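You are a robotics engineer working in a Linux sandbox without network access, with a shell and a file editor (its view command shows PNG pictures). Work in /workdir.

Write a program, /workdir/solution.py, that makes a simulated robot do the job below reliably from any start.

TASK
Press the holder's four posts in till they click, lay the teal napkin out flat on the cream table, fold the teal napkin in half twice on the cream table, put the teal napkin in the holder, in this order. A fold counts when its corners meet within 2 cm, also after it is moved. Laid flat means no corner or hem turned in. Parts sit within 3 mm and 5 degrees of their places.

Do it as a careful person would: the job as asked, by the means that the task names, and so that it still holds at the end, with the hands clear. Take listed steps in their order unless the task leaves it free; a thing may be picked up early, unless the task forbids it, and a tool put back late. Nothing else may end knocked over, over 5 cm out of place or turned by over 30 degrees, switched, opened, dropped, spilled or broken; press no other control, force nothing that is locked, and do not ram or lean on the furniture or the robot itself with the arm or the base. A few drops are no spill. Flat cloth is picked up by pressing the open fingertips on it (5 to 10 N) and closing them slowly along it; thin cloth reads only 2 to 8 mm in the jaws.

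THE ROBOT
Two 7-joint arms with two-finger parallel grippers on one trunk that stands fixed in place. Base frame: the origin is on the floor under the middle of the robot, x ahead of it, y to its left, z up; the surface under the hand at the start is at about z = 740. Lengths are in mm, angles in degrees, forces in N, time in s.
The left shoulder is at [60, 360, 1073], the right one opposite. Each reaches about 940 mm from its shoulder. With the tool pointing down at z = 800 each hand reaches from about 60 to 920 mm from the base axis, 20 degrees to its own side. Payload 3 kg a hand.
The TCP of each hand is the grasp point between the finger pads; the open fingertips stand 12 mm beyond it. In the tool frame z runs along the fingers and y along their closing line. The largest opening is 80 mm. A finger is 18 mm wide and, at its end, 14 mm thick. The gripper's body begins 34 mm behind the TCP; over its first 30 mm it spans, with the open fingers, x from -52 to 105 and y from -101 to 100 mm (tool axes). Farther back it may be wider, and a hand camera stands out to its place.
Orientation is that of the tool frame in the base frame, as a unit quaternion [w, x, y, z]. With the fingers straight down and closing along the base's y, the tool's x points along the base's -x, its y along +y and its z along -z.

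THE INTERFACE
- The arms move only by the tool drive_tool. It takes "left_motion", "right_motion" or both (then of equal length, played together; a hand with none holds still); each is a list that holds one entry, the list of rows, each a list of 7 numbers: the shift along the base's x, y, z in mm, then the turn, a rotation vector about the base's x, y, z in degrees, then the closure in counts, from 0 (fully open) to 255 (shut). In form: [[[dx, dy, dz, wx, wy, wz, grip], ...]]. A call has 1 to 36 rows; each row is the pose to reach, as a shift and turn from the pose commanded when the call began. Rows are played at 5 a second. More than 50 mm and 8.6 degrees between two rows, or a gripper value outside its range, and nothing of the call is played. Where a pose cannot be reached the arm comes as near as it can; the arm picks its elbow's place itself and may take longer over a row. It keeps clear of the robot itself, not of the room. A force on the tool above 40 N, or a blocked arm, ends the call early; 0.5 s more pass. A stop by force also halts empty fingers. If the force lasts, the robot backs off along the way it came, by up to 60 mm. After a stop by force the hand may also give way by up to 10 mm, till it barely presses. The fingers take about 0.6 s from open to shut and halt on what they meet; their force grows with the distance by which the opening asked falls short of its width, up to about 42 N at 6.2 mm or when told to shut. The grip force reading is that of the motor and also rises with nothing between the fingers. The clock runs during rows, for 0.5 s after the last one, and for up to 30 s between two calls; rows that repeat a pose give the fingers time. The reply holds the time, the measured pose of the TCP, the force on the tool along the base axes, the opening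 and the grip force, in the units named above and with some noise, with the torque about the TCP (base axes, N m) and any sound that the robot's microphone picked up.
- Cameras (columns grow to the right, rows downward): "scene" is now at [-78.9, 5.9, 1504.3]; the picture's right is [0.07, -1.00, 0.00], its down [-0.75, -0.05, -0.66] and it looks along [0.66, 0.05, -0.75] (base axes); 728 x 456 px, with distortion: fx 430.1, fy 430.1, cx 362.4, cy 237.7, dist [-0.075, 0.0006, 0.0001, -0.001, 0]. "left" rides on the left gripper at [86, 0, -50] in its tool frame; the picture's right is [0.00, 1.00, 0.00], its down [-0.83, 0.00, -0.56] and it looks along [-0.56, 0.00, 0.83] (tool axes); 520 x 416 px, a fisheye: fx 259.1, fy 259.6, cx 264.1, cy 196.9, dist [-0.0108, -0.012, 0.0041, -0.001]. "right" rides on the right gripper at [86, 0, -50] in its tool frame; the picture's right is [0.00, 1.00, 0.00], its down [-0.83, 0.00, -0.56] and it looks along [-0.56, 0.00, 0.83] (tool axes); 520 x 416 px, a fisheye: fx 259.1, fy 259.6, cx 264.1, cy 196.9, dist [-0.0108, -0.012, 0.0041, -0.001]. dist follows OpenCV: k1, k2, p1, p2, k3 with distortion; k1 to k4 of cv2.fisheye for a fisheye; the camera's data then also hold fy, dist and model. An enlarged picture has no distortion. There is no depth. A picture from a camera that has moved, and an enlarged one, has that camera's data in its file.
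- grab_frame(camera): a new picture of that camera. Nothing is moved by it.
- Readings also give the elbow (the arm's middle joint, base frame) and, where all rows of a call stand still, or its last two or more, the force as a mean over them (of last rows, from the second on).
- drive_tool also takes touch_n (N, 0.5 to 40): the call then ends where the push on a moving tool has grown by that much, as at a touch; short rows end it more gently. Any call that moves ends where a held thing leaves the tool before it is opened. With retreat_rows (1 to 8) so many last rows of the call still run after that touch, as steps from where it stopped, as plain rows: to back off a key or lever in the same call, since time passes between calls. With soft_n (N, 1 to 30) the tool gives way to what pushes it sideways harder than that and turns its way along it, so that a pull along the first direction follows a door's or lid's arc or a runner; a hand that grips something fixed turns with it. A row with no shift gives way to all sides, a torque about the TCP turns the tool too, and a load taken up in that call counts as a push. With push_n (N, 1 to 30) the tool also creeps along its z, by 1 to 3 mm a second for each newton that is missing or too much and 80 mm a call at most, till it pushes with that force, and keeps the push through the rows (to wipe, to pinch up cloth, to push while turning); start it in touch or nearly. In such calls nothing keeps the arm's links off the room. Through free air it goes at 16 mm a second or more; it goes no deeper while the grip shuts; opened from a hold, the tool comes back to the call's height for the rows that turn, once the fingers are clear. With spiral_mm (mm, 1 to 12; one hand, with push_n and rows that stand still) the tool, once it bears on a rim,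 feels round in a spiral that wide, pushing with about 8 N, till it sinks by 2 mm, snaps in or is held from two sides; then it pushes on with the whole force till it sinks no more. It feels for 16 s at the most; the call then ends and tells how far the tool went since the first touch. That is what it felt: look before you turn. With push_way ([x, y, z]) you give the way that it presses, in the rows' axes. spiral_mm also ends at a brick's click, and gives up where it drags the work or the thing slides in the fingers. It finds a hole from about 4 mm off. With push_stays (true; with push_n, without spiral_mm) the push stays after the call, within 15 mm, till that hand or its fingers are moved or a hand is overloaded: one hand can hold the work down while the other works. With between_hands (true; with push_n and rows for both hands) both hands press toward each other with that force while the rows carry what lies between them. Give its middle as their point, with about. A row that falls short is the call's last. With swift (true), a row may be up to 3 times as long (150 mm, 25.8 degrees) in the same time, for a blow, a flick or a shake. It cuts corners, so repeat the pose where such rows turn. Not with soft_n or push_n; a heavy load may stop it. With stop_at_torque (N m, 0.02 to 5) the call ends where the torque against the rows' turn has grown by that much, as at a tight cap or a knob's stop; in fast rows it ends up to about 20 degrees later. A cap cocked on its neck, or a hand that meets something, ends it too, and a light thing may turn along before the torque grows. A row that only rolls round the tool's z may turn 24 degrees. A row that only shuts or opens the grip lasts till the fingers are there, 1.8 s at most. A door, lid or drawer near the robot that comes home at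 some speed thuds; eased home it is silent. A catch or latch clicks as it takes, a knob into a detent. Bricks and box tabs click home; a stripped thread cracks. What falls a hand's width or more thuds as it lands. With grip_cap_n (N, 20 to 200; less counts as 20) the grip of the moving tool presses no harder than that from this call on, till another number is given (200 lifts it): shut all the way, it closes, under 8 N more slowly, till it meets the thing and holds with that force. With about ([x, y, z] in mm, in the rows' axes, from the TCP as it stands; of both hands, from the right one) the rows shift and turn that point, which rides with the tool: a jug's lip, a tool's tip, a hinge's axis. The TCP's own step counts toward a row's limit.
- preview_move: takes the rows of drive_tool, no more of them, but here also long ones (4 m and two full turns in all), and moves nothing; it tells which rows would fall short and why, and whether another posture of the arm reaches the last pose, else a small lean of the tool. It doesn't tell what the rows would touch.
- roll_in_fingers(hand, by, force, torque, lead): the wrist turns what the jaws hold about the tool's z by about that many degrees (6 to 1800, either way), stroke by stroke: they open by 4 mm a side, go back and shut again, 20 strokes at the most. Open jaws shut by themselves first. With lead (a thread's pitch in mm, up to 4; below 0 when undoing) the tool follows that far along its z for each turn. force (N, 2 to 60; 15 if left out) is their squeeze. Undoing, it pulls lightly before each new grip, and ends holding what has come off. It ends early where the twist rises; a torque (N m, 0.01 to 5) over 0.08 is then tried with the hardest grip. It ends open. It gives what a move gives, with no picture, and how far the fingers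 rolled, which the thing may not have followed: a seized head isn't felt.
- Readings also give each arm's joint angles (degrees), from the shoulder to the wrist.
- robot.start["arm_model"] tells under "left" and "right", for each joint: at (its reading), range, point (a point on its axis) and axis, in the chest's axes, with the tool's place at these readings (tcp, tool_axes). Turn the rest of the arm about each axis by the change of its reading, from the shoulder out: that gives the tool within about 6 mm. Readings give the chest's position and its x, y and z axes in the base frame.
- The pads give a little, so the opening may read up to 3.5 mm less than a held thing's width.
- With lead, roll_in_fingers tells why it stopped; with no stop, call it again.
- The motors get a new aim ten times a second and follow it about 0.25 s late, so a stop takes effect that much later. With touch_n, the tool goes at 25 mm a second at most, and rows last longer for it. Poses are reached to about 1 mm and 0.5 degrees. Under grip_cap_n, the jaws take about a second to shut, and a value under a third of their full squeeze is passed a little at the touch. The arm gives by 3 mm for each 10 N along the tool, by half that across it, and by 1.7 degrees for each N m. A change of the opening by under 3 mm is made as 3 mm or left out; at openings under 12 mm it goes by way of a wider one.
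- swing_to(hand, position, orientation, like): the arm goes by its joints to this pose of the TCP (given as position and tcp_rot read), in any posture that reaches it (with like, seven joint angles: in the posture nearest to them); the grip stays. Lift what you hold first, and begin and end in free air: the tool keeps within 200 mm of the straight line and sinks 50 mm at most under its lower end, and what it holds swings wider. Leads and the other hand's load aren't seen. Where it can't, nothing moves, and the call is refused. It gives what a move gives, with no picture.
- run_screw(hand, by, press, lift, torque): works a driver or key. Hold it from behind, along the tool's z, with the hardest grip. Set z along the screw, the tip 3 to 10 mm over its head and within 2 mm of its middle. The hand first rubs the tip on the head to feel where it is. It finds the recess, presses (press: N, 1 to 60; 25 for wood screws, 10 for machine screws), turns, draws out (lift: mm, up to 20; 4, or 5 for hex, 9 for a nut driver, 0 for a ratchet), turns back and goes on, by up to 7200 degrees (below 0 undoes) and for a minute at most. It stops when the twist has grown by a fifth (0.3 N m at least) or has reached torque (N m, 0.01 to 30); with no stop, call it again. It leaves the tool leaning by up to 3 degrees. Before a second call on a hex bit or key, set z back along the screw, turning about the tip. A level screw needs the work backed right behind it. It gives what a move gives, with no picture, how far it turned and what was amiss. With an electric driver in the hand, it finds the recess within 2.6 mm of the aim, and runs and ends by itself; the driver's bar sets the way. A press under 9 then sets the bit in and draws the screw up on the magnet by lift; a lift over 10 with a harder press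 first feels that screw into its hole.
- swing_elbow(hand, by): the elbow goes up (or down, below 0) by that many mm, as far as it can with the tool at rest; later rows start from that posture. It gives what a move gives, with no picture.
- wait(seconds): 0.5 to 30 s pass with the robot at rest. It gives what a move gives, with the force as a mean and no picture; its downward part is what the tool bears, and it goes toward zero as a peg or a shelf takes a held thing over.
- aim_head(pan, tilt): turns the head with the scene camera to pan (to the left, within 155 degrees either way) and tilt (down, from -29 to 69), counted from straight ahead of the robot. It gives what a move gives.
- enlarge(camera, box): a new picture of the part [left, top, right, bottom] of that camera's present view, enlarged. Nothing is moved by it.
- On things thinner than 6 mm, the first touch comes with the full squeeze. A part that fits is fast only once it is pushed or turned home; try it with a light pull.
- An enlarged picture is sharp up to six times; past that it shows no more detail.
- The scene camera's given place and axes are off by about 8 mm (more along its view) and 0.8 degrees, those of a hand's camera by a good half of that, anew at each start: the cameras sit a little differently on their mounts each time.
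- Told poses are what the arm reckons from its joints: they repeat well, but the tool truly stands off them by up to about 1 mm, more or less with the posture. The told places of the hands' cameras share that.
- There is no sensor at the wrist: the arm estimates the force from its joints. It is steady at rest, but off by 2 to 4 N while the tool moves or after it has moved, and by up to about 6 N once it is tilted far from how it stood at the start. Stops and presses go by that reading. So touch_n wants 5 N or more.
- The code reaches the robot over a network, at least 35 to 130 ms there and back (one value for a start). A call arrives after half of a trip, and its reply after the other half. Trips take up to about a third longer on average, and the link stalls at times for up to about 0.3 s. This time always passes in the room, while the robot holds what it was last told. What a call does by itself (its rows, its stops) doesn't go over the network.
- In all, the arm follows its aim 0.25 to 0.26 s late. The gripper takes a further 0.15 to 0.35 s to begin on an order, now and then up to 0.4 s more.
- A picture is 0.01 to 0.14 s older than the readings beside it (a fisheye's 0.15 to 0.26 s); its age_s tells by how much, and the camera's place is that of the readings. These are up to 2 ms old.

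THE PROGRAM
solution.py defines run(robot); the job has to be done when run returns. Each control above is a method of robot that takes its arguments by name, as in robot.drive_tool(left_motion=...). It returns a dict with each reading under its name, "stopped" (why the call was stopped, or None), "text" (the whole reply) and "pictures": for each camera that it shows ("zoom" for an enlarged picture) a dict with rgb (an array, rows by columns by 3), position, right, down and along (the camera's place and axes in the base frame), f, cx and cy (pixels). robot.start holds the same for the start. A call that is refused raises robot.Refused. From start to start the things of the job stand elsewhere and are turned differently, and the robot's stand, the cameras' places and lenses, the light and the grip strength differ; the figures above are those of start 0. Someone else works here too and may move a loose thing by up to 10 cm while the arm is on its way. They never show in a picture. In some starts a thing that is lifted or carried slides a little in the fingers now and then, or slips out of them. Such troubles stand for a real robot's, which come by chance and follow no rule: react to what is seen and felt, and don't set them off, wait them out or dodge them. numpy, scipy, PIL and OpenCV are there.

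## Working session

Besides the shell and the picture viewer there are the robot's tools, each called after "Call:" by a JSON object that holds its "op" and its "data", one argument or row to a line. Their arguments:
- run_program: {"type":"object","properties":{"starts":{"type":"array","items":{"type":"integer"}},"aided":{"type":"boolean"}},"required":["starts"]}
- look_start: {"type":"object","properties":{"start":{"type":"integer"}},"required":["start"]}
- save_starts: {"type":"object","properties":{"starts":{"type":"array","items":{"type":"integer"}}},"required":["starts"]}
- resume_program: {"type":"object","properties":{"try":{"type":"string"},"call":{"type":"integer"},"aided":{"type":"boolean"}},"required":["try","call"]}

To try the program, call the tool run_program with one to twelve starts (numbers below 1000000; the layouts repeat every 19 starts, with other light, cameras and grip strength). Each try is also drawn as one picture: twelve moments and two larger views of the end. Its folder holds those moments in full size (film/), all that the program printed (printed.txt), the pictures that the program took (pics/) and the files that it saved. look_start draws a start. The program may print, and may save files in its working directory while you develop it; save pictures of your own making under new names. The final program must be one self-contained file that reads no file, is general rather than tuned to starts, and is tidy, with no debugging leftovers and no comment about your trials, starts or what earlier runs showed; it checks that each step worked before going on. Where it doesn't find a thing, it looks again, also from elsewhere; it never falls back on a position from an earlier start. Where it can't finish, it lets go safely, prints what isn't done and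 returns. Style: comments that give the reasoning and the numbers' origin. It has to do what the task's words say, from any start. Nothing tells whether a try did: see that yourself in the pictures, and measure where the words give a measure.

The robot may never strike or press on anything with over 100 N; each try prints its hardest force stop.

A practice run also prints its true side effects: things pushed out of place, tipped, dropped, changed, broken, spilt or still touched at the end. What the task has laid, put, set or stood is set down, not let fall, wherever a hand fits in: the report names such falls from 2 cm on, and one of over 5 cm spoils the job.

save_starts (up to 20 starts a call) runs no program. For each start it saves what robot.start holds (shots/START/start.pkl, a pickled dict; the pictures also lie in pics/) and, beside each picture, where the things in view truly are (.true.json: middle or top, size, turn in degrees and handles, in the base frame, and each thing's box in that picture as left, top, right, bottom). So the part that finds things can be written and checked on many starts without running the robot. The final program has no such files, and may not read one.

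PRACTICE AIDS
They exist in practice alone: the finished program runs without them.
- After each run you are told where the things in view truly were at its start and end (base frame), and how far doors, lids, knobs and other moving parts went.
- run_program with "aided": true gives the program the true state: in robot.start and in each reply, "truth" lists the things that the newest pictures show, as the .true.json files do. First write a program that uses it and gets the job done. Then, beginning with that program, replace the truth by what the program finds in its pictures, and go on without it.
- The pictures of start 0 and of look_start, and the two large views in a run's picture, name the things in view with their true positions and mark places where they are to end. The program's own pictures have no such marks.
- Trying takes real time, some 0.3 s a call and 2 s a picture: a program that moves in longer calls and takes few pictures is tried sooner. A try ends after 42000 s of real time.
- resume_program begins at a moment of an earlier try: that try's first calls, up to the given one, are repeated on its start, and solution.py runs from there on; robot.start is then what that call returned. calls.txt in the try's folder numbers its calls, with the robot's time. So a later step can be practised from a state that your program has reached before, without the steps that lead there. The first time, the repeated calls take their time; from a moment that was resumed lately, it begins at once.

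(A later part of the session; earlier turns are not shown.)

```bash
cd /workdir; grep -h "@hang" runs/093*/log.txt runs/08[0-9]*/log.txt | awk '$2>200' | cut -c1-140 | head -40; echo; for r in runs/05[6-9]* runs/06* runs/07*; do echo "$r: $(grep -c . $r/log.txt 2>/dev/null) $(grep -h '^SEE' $r/log.txt 2>/dev/null| sed 's/.*| open \([0-9.]*\).*/\1/' | tr '\n' ' ')"; done
```

```text
  @hang 288 [1.9, 1.9] [[-14, -327, -349], [-7, 19, -321], [-1, 15, -21], [-7, -290, -29]]
  @hang 289 [2.1, 2.2] [[-4, -292, -28], [-1, 9, -26], [25, 47, -346], [10, -309, -346]]
  @hang 288 [2.4, 1.9] [[-6, -292, -27], [15, -311, -347], [24, 44, -340], [0, 0, -29]]
  @hang 286 [1.9, 1.9] [[0, 13, -24], [-8, -301, -24], [23, -347, -333], [21, 10, -349]]
  @hang 286 [1.3, 1.9] [[-4, -299, -24], [14, 28, -18], [70, 39, -352], [8, -311, -340]]
  @hang 290 [1.6, 2.2] [[-2, 15, -18], [11, 22, -347], [-32, -324, -346], [-3, -299, -26]]
  @hang 290 [1.8, 1.6] [[1, -295, -27], [34, -303, -344], [35, 47, -340], [-1, 2, -29]]
  @hang 289 [2.3, 2.3] [[-6, -287, -30], [23, -306, -358], [29, 55, -350], [-3, -2, -30]]
  @hang 290 [2.2, 2.2] [[-1, 14, -21], [31, 17, -346], [25, -341, -347], [-5, -288, -28]]
  @hang 289 [2.0, 2.0] [[14, 36, -343], [2, 14, -19], [-2, -300, -25], [19, -306, -342]]
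  @hang 288 [2.0, 1.8] [[31, 38, -354], [0, 15, -14], [-2, -296, -28], [11, -319, -342]]
  @hang 288 [2.2, 2.2] [[12, 48, -342], [1, 13, -21], [-2, -300, -24], [21, -304, -342]]
  @hang 289 [2.0, 2.2] [[11, 48, -342], [2, 14, -18], [-2, -300, -25], [20, -306, -342]]

runs/056_start11: 15 0.97 0.46 0.25 
runs/057_start11: 11 0.97 0.42 0.42 
runs/058_start11: 18 0.97 0.47 0.47 0.31 
runs/059_start11: 11 0.97 0.51 0.51 
runs/060_start11: 11 0.97 0.5 0.5 
runs/061_start11: 4 0.5 
runs/062_start11: 24 
runs/063_start11: 4 0.5 
runs/064_start11: 9 0.5 0.28 
runs/065_start11: 10 0.49 
runs/066_start11: 2 
runs/067_start11: 2 
runs/068_start11: 2 
runs/069_start11: 10 0.52 
runs/070_start11: 10 0.5 0.48 0.31 
runs/071_start11: 16 0.5 0.25 0.28 0.29 
runs/072_start11: 19 0.5 0.26 0.28 0.19 
runs/073_start11: 3 0.5 
runs/074_start11: 3 0.5 
runs/075_start11: 21 0.97 0.5 0.31 
runs/076_start11: 14 0.97 0.5 
runs/077_start11: 23 0.5 0.48 
runs/078_start11: 32 0.5 0.43 
runs/079_start11: 33 0.97 0.49 0.27 
```

```bash
cd /workdir; for s in 19 20 21 24 30 32 36; do python3 - $s <<'E'
import sys,re
L=open(f'/workdir/runs/093_start{sys.argv[1]}/log.txt').read().splitlines()
prev=None;cur=None
for l in L:
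    if l.startswith('SEE'):
        m=re.search(r'open ([\d.]+) top (\d+) hems ([\d ]+) diag',l); st=(m.group(1),m.group(3)); box=re.search(r'\[(.*?)\]',l).group(1)
        if cur and 'hem' in cur: print(sys.argv[1],cur,'->',*st,box, re.search(r' z (\[.*?\])',l).group(1))
        cur=None
        prev=st
    elif l.startswith(' move') and float(prev[0])>.92: w=l.split(); cur=f"{prev[0]:4} {prev[1]} {w[1]}{w[2]:>2}"
    elif l.startswith('  taut') and cur: cur+=' '+' '.join(l.split()[1:])
    elif l.startswith(' flipped') and cur: cur+=' FLIP'
E
done; grep -h -B1 "@hang 2[0-9][0-9]" runs/093*/log.txt | grep taut
```

```text
19 0.96 359 366 362 359 hem-1 244 267 [-2.1 3.3] [-0.2 2.3] -> 0.95 367 359 361 364 612. 139.  87. [741 749 746 754]
19 0.96 365 362 362 366 hem 1 247 267 [-4.9 5.4] [-0.6 0.2] FLIP -> 0.79 358 230 348 272 703. 140. -88. [742 751 741 741]
19 0.93 366 355 308 358 hem-1 246 268 [-2.9 4.8] [0.2 2.2] -> 0.96 371 357 345 353 622. 141.  -2. [744 748 759 755]
19 0.96 370 363 352 356 hem 1 249 268 [-5.2 3.4] [-1.5 0.7] FLIP -> 0.64 268 240 237 262 678. 179.  -5. [748 769 776 741]
21 0.94 320 320 354 347 hem-1 250 270 [-2.6 2.9] [-0.2 0. ] -> 0.95 338 330 355 354 612. 190. -88. [741 741 742 741]
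24 0.98 346 344 351 349 hem 1 240 269 [-4. 3.5] [ 0.3 -1.2] FLIP -> 0.88 298 357 271 351 696.  71.  90. [741 752 742 752]
24 0.96 341 368 358 353 hem-1 246 271 [-3.9 2.7] [ 0.1 -0.3] FLIP -> 0.84 267 331 262 349 577.  74. -90. [741 741 742 741]
24 0.98 354 370 351 349 hem 1 249 255 [-4.6 2.6] [ 0.2 -1.3] FLIP -> 0.87 284 343 266 349 704.  78.  88. [741 750 744 752]
24 0.94 325 370 354 351 hem-1 245 251 [-1.5 1.2] [ 0.1 -0.9] FLIP -> 0.85 275 368 264 348 570.  61.  86. [744 741 743 741]
24 0.93 363 349 311 298 hem 1 245 252 [-3. 1.4] [-1.3 -1.7] FLIP -> 0.85 346 315 355 264 678.  67. -85. [742 742 743 752]
24 0.96 366 343 345 364 hem-1 247 268 [-4.5 2.3] [-0.5 0.8] FLIP -> 0.85 332 302 361 259 579.  86.  82. [744 753 748 741]
30 0.93 330 352 353 345 hem 1 232 268 [-3.3 1.6] [-0.5 -1.2] -> 0.98 365 370 366 367 662.  81.  -2. [741 747 741 746]
30 0.95 334 341 339 347 hem 1 232 255 [-3.7 3.2] [-1. -0.2] FLIP -> 0.84 319 277 341 244 706. 109.  89. [741 762 747 742]
30 0.96 368 363 351 372 hem-1 249 251 [-1.3 0.6] [ 0.5 -2.5] -> 0.96 371 362 359 366 623.  67.  88. [742 753 741 753]
30 0.96 370 362 363 366 hem 1 244 250 [-3.1 2. ] [ 0.9 -1.9] -> 0.97 370 367 368 365 659.  85.  -3. [742 755 741 752]
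32 0.96 364 369 362 362 hem-1 242 266 [-1.1 1.1] [ 1.8 -2.9] -> 0.95 362 367 363 373 621.  72. -90. [741 741 741 741]
32 0.95 362 367 364 373 hem 1 244 268 [-4.2 4.3] [-0.1 -0.2] -> 0.97 369 367 370 376 653.  78.  -1. [741 741 741 741]
32 0.95 359 340 341 374 hem-1 253 267 [-0.3 -0.1] [ 3.1 -3.2] -> 0.97 361 359 360 375 618.  64. -88. [743 742 745 746]
36 0.93 347 371 368 358 hem 1 247 267 [-2.3 4.7] [1.2 0.3] -> 0.99 371 370 373 370 670.  67.   1. [741 742 741 741]
36 0.97 363 369 363 360 hem-1 242 253 [-2.1 2.5] [ 1.7 -1.1] -> 0.95 351 371 343 337 620.  74.  89. [741 748 741 747]
36 0.97 359 371 353 365 hem 1 250 267 [-0.1 3. ] [ 2.4 -0.2] -> 0.98 363 370 364 366 669.  72. -89. [741 747 741 751]
36 0.98 364 369 365 366 hem-1 250 269 [-3.5 1.5] [ 0.6 -1.2] FLIP -> 0.88 300 349 279 374 586.  83.  88. [746 752 743 741]
36 0.95 356 353 353 367 hem 1 245 252 [-1.9 3.5] [ 3. -1.1] -> 0.83 360 328 265 337 665.  78.   0. [743 741 749 741]
36 0.94 364 363 334 346 hem-1 242 252 [-3.7 2.1] [ 0.5 -0.1] -> 0.96 354 362 349 356 625.  82.  89. [741 741 741 746]
36 0.97 340 334 349 348 hem 1 225 235 [-0.9 4.9] [2.8 0.7] FLIP -> 0.83 310 308 265 347 714.  74.  88. [745 742 746 751]
  taut 256 288 [-1.   3.2] [0.3 0.8]
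  taut 259 289 [-3.1  0.8] [-1.5 -0.2]
  taut 263 288 [-1.8  0.2] [0.5 0.6]
  taut 266 286 [-1.   0.4] [ 0.3 -0.6]
  taut 261 286 [-2.1 -0.2] [-1.2 -0.5]
  taut 266 290 [-0.5  1.1] [-0.2  0.3]
  taut 269 290 [-0.6  0.6] [-0.1 -0.8]
  taut 263 289 [-1.2  1.5] [-0.3  2.1]
  taut 264 290 [-0.1  2.4] [0.6 1.2]
```

```bash
cd /workdir; grep -h "  corner " runs/093*/log.txt runs/094*/log.txt | head -3; python3 - <<'E'
import glob,re,numpy as np
R=[]
for f in glob.glob('/workdir/runs/09[34]*/log.txt'):
    L=[l for l in open(f) if l.startswith('  corner ')]
    P=[]
    for l in L:
        m=re.search(r'float64\(([\d.]+)\)\) c(\d) out (-?\d+) z (-?\d+)',l)
        if m: P.append((float(m[1]),int(m[2]),int(m[3]),int(m[4])))
    i=0
    while i<len(P)-1:
        if P[i][1]==P[i+1][1]: R.append(P[i]+P[i+1]); i+=2
        else: i+=1
R=np.array(R); print(len(R))
# after brush: out is relative to the first found tip
for ear in (0,1):
    S=R[R[:,1]%2==ear]
    print('ear' if ear else 'plain',len(S))
    for lo,hi in ((0,20),(20,28.5),(28.5,36),(36,44),(44,55),(55,200)):
        T=S[(S[:,0]>=lo)&(S[:,0]<hi)]
        print(f' before w {lo}-{hi}: n {len(T)} z before',np.bincount((T[:,3]//4).clip(0,5).astype(int),minlength=6),'after w',np.histogram(T[:,4],(0,20,28.5,36,44,55,200))[0],'z after',np.bincount((T[:,7]//4).clip(0,5).astype(int),minlength=6))
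E
```

```text
  corner right [492 -17] (array([490, -19]), np.float64(16.0)) c2 out 4 z 1
  corner right [490 -19] (array([490, -19]), np.float64(16.5)) c2 out 1 z 1
  corner left [525 313] (array([525, 321]), np.float64(53.5)) c3 out -16 z 3
267
plain 134
 before w 0-20: n 68 z before [51 12  4  1  0  0] after w [62  6  0  0  0  0] z after [53 15  0  0  0  0]
 before w 20-28.5: n 55 z before [31 17  2  2  3  0] after w [10 45  0  0  0  0] z after [37 16  0  1  1  0]
 before w 28.5-36: n 9 z before [4 2 0 1 0 2] after w [1 6 2 0 0 0] z after [5 2 1 1 0 0]
 before w 36-44: n 2 z before [1 0 1 0 0 0] after w [1 0 0 1 0 0] z after [1 1 0 0 0 0]
 before w 44-55: n 0 z before [0 0 0 0 0 0] after w [0 0 0 0 0 0] z after [0 0 0 0 0 0]
 before w 55-200: n 0 z before [0 0 0 0 0 0] after w [0 0 0 0 0 0] z after [0 0 0 0 0 0]
ear 133
 before w 0-20: n 50 z before [31 14  2  2  1  0] after w [46  4  0  0  0  0] z after [32 13  1  1  3  0]
 before w 20-28.5: n 47 z before [23  7  9  7  1  0] after w [ 9 37  1  0  0  0] z after [23  9 10  5  0  0]
 before w 28.5-36: n 11 z before [3 0 4 3 1 0] after w [3 5 2 1 0 0] z after [3 3 2 3 0 0]
 before w 36-44: n 17 z before [11  1  0  5  0  0] after w [ 0  1  4 11  1  0] z after [11  1  0  3  2  0]
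 before w 44-55: n 3 z before [2 0 0 0 0 1] after w [0 1 0 1 0 1] z after [2 0 0 1 0 0]
 before w 55-200: n 5 z before [2 0 1 0 0 2] after w [0 2 1 0 0 2] z after [3 0 0 2 0 0]
```

```bash
cd /workdir; src/lg.sh runs/093_start32 -32 230; cat runs/093_start32/printed.txt | tail; grep -c ELBOW runs/093*/log.txt; grep -c blocked runs/093*/log.txt; cat /tmp/ik.py /tmp/off.py /tmp/mv.py
```

```text
 pinch <[562.9 86.3 752. ] yaw 3> <[764.8 7.4 753.6] yaw 35 lean [9.8 6.9]> off [ 2.1 0.5 -0.4] [3.4 0. 0.4] F [5.2 7.5] w [2, 1.8] t 3065.4
 short {'left': <[562.7 86. 770.1] yaw 3>, 'right': <[763.7 6.8 789. ] yaw 35 lean [9.6 6.4]>} ['left hand out of reach, approached as far as the arm can: row 1 (row 1: the arm would meet the other arm; short by 19 mm and 1 degree
 short {'left': <[563.3 85.7 771.5] yaw 3>, 'right': <[764. 7.9 807. ] yaw 35 lean [9.7 5.9]>} ['left hand out of reach, approached as far as the arm can: row 1 (row 1: the arm would meet the other arm; short by 18 mm and 1 degree
 short {'left': <[563.6 85.6 771.7] yaw 3>, 'right': <[763.6 8.5 821.3] yaw 35 lean [9.7 5.9]>} ['left hand out of reach, approached as far as the arm can: row 1 (row 1: the arm would meet the other arm; short by 19 mm and 1 degre
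 short {'left': <[563.8 85.9 773.6] yaw 3>, 'right': <[762.8 8.8 834.4] yaw 35 lean [9.4 6. ]>} ['left hand out of reach, approached as far as the arm can: row 1 (row 1: the arm would meet the other arm; short by 18 mm and 1 degre
 hang 213 [2, 1.8] | open 0.23 top 833 hems 255 163 248 146 diag 393 121 z [739 741 741 752]
 stop: row 2 (left hand): the arm was blocked (forearm on something outside) {'left': <[560. 85.6 779. ] yaw 2>, 'right': <[756.4 8.8 841.4] yaw 34 lean [9.5 5.9]>}
 short {'left': <[560. 85.6 779. ] yaw 2>, 'right': <[756.4 8.8 841.4] yaw 34 lean [9.5 5.9]>} []
 stop: row 12 (left hand): the arm was blocked (forearm on something outside) {'left': <[442.4 139.9 974.8] yaw -44 lean [-4.9 1.1]>, 'right': <[515.5 -19.2 997.7] yaw -10 lean [-1.7 -2.4]>}
 short {'left': <[442.4 139.9 974.8] yaw -44 lean [-4.9 1.1]>, 'right': <[515.5 -19.2 997.7] yaw -10 lean [-1.7 -2.4]>} []
 stop: row 2 (left hand): the arm was blocked (forearm on something outside) {'left': <[444.2 139.9 974.4] yaw -44 lean [-4.8 0.7]>, 'right': <[512.5 -20.3 998.8] yaw -10 lean [-1.9 -2.7]>}
 short {'left': <[444.2 139.9 974.4] yaw -44 lean [-4.8 0.7]>, 'right': <[512.5 -20.3 998.8] yaw -10 lean [-1.9 -2.7]>} []
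 stop: row 6 (left hand): the arm was blocked (forearm on something outside) {'left': <[ 400.6 171.3 1050.8] yaw -63 lean [-7.8 1.9]>, 'right': <[ 417.9 -31.3 1060.1] yaw -29 lean [-6.3 -5.8]>}
 short {'left': <[ 400.6 171.3 1050.8] yaw -63 lean [-7.8 1.9]>, 'right': <[ 417.9 -31.3 1060.1] yaw -29 lean [-6.3 -5.8]>} []
 set down {'left': <[ 400.6 171.1 1050.7] yaw -63 lean [-7.7 1.9]>, 'right': <[ 417.8 -31.4 1060. ] yaw -29 lean [-6.3 -5.8]>}
 stop: row 1 (left hand): the arm was blocked (forearm on something outside) {'left': <[ 400.9 170.9 1049.8] yaw -63 lean [-7.8 1.8]>, 'right': <[ 417.8 -31.6 1060.1] yaw -29 lean [-6.3 -5.8]>}
 short {'left': <[ 400.9 170.9 1049.8] yaw -63 lean [-7.8 1.8]>, 'right': <[ 417.8 -31.6 1060.1] yaw -29 lean [-6.3 -5.8]>} []
 stop: row 1 (left hand): the arm was blocked (forearm on something outside) {'left': <[ 401.5 171.8 1048.8] yaw -63 lean [-7.7 1.9]>, 'right': <[ 418. -31.2 1059.9] yaw -29 lean [-6.3 -5.8]>}
 short {'left': <[ 401.5 171.8 1048.8] yaw -63 lean [-7.7 1.9]>, 'right': <[ 418. -31.2 1059.9] yaw -29 lean [-6.3 -5.8]>} []
 stop: row 1 (left hand): the arm was blocked (forearm on something outside) {'left': <[ 402.2 172. 1048.1] yaw -62 lean [-7.8 2. ]>, 'right': <[ 418. -31.1 1059.9] yaw -29 lean [-6.3 -5.8]>}
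 short {'left': <[ 402.2 172. 1048.1] yaw -62 lean [-7.8 2. ]>, 'right': <[ 418. -31.1 1059.9] yaw -29 lean [-6.3 -5.8]>} []
 stop: row 1 (left hand): the arm was blocked (forearm on something outside) {'left': <[ 402.5 172.3 1047.2] yaw -62 lean [-7.8 2.2]>, 'right': <[ 417.8 -31.5 1059.9] yaw -29 lean [-6.3 -5.8]>}
 short {'left': <[ 402.5 172.3 1047.2] yaw -62 lean [-7.8 2.2]>, 'right': <[ 417.8 -31.5 1059.9] yaw -29 lean [-6.3 -5.8]>} []
 stop: row 4 (left hand): the arm was blocked (forearm on something outside) {'left': <[ 402.9 173.3 1072. ] yaw -62 lean [-7.8 2. ]>, 'right': <[ 417.9 -31.5 1084.8] yaw -29 lean [-6.3 -5.8]>}

 slide: holder [ 752.6 -333.2 1.9] goal [ 693. -196.2 -15.4] [([752, -333, 749], 0, 1)] t 3109
 grip right <[ 627.9 -335.5 792. ] yaw 11> w 13.9 t 3119
 slid <[ 631.7 -337.2 792. ] yaw 11> <[ 576.4 -164.1 792. ] yaw -6> [ 0.7 -5.7 -0.9] [0.61, -0.08, -0.16]
 slide: holder [ 690.6 -212.5 -21.2] goal [ 693. -196.2 -15.4] [([691, -210, 749], 0, -22)] t 3129.9
 grip right <[736.6 -97.6 792. ] yaw 18> w 13.9 t 3139.6
 slid <[734.3 -99.6 792. ] yaw 18> <[725.2 -79.6 792. ] yaw 24> [ 1.1 -4.9 0.1] [0.52, 0.14, -0.01]
 slide: holder [ 686.6 -199.9 -18.3] goal [ 693. -196.2 -15.4] [([687, -198, 749], 0, -19)] t 3148.2
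  File "<frozen runpy>", line 203, in _run_module_as_main
  File "<frozen runpy>", line 88, in _run_code
  File "solution.py", line 2409, in run
    Napkin(room).see("end", HOLDER_Z + 6)  # DEV
    ~~~~~~~~~~~~~~~~^^^^^^^^^^^^^^^^^^^^^
  File "solution.py", line 2020, in see
    raise Trouble("the napkin is not to be seen")
<run_path>.Trouble: the napkin is not to be seen
runs/093_start19/log.txt:10
runs/093_start20/log.txt:7
runs/093_start21/log.txt:7
runs/093_start22/log.txt:0
runs/093_start24/log.txt:0
runs/093_start26/log.txt:4
runs/093_start27/log.txt:1
runs/093_start30/log.txt:0
runs/093_start32/log.txt:22
runs/093_start34/log.txt:1
runs/093_start35/log.txt:11
runs/093_start36/log.txt:8
runs/093_start19/log.txt:1
runs/093_start20/log.txt:4
runs/093_start21/log.txt:1
runs/093_start22/log.txt:0
runs/093_start24/log.txt:0
runs/093_start26/log.txt:0
runs/093_start27/log.txt:0
runs/093_start30/log.txt:0
runs/093_start32/log.txt:9
runs/093_start34/log.txt:0
runs/093_start35/log.txt:5
runs/093_start36/log.txt:4
import pickle,numpy as np,sys
sys.path.insert(0,'/workdir/src')
from dev import load_mod
m=load_mod()
from scipy.spatial.transform import Rotation as R
AM=pickle.load(open('/workdir/shots/0/start.pkl','rb'))['arm_model']
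def fk(hand,q):
    a=AM[hand]; Rm=np.eye(3); t=np.zeros(3); P=[];A=[]
    for p,ax,q0,qq in zip(a['point'],a['axis'],a['at'],q):
        p=Rm@np.array(p)+t; ax=Rm@np.array(ax); P.append(p); A.append(ax)
        r=R.from_rotvec(ax*np.radians(qq-q0)).as_matrix(); Rm=r@Rm; t=r@(t-p)+p
    tcp=Rm@np.array(a['tcp'])+t; rot=Rm@np.array(a['tool_axes']).T
    J=np.array([np.r_[np.cross(ax,tcp-p)/1000,ax] for p,ax in zip(P,A)]).T
    return tcp+[0,0,1073],rot,J,P[3]+[0,0,1073]
def step(hand,q,pose,gain=0.,rest=None,W=np.ones(7)):
    for i in range(30):
        p,rot,J,e=fk(hand,q); err=np.r_[(pose.p-p)/1000,R.from_matrix(pose.rot@rot.T).as_rotvec()]
        if np.abs(err).max()<1e-5: break
        Jp=W[:,None]*np.linalg.pinv(J*W); d=Jp@err
        if gain and i<1: d=d+(np.eye(7)-Jp@J)@(gain*np.radians(rest-q))
        q=q+np.degrees(d)
    return q
def go(hand,q,a,b,**k):
    n=int(max(m.dist(a.p,b.p)/40,abs(a.yaw-b.yaw)/7,1))+1
    for t in np.linspace(0,1,n+1)[1:]: q=step(hand,q,a.blend(b,t),**k)
    return q
if __name__=='__main__':
  P=m.Pose
  cases={'19':(P([451.6,226.6,753],-140,[-4.6,-3.9]),P([451,226,952],-140),P([431.7,264,1020],-170),[56.1,-32.6,-41.1]),
  '20':(P([451.3,210,753],-142,[-4.6,-3.9]),P([451,210,952],-142),P([434.6,238,998],-162),[48.7,-24.3,-31.3]),
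  '21':(P([460,364,753],-153,[-5.4,-2.7]),P([460,364,952],-153),P([438,321,1074],-186),[41.2,-35.1,-31.9]),
  '35':(P([432,182,753],-170,[-5.9,-1]),P([432,182,952],-170),P([426,211,1050],-184),[43.6,-27,-20.3]),
  '36':(P([423,188,753],5,[-6,-.5]),P([440,188,952],5),P([468,208,988],-7),[73.6,-20.3,-53.1])}
  for gain,rest in ((0,None),(.05,np.array([0,0,0,90,0,73,-45.])),(.2,np.array([0,0,0,90,0,73,-45.]))):
   for k,(pin,up,stop,true) in cases.items():
    q=step('left',np.array(m.PARK_JOINTS,float),m.PARK['left']); a=m.PARK['left']; end=pin.at_height(920); s=''
    way=[P(a.blend(end,x).p,a.blend(end,y).yaw,a.blend(end,y).lean) for x,y in ((.3,.5),(.6,1),(1,1))]+[pin,up,stop]
    for b in way: q=go('left',q,a,b,gain=gain,rest=rest); a=b; s+=str(q[:3].round())
    print(gain,k,s,true,fk('left',q)[3].round())
import sys,pickle,numpy as np
sys.path.insert(0,'/workdir/src')
from dev import load_mod
m=load_mod()
def room_for(run):
    s=pickle.load(open(f'/workdir/runs/{run}/state.pkl','rb'))
    r=m.Room.__new__(m.Room); r.__dict__.update(s); r.in_block=[]
    class R:
        def pose(self,h): return m.PARK[h]
        def can_follow(self,w): return True
    r.rig=R(); return r
import sys,pickle,re,glob,numpy as np
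sys.path.insert(0,'/workdir/src')
from dev import load_mod
m=load_mod()
rows=[]
for run in sorted(sum((glob.glob(f'/workdir/runs/{g}') for g in sys.argv[1:]),[])):
    try: D=[d for d in pickle.load(open(run+'/seen.pkl','rb')) if d['camera']=='scene']
    except Exception: continue
    i=-1; cur=None
    for l in open(run+'/log.txt'):
        if l.startswith('SEE'):
            i+=1
            if cur and i<len(D) and D[i]['truth']: cur['after']=D[i]['truth']['lies_open']; rows.append(cur)
            cur=None
        elif l.startswith(' move') and i<len(D) and D[i]['truth']:
            pl=[np.array(x,float) for x in re.findall(r'array\(\[ *(-?\d+), +(-?\d+)\]',l)]
            C=np.array(D[i]['truth']['own_corners']); near=[]
            for p in pl:
                d=np.linalg.norm(C[:,:2]-p,axis=1); ks=[k for k in range(4) if d[k]<60]
                near.append(max(ks,key=lambda k:C[k,2]-d[k]/5) if ks else None)
            n=[k for k in near if k is not None]
            kind='single%d'%len(n) if len(pl)==1 else 'none' if not n else 'one' if len(n)==1 or n[0]==n[1] else 'adj' if (n[0]-n[1])%2 else 'diag'
            cur=dict(run=run.split('/')[-1],i=i,grip=l.split()[1],kind=kind,before=D[i]['truth']['lies_open'],gap=None)
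        elif l.startswith('  hang') and cur: cur['gap']=int(l.split()[1])
        elif 'flipped' in l and cur: cur['kind']='flip'
import collections
G=collections.defaultdict(list)
for r in rows: G[('hi' if r['before']>=0.72 else 'lo',r['kind'],r['grip'] if r['before']>=0.72 else '')].append(r)
for k in sorted(G): print(k,len(G[k]),' '.join(f"{int(r['after']*100)}"+(f"/{r['gap']}" if k[0]=='lo' and k[1] in('adj','diag') else '') for r in sorted(G[k],key=lambda r:r['after'])))
```

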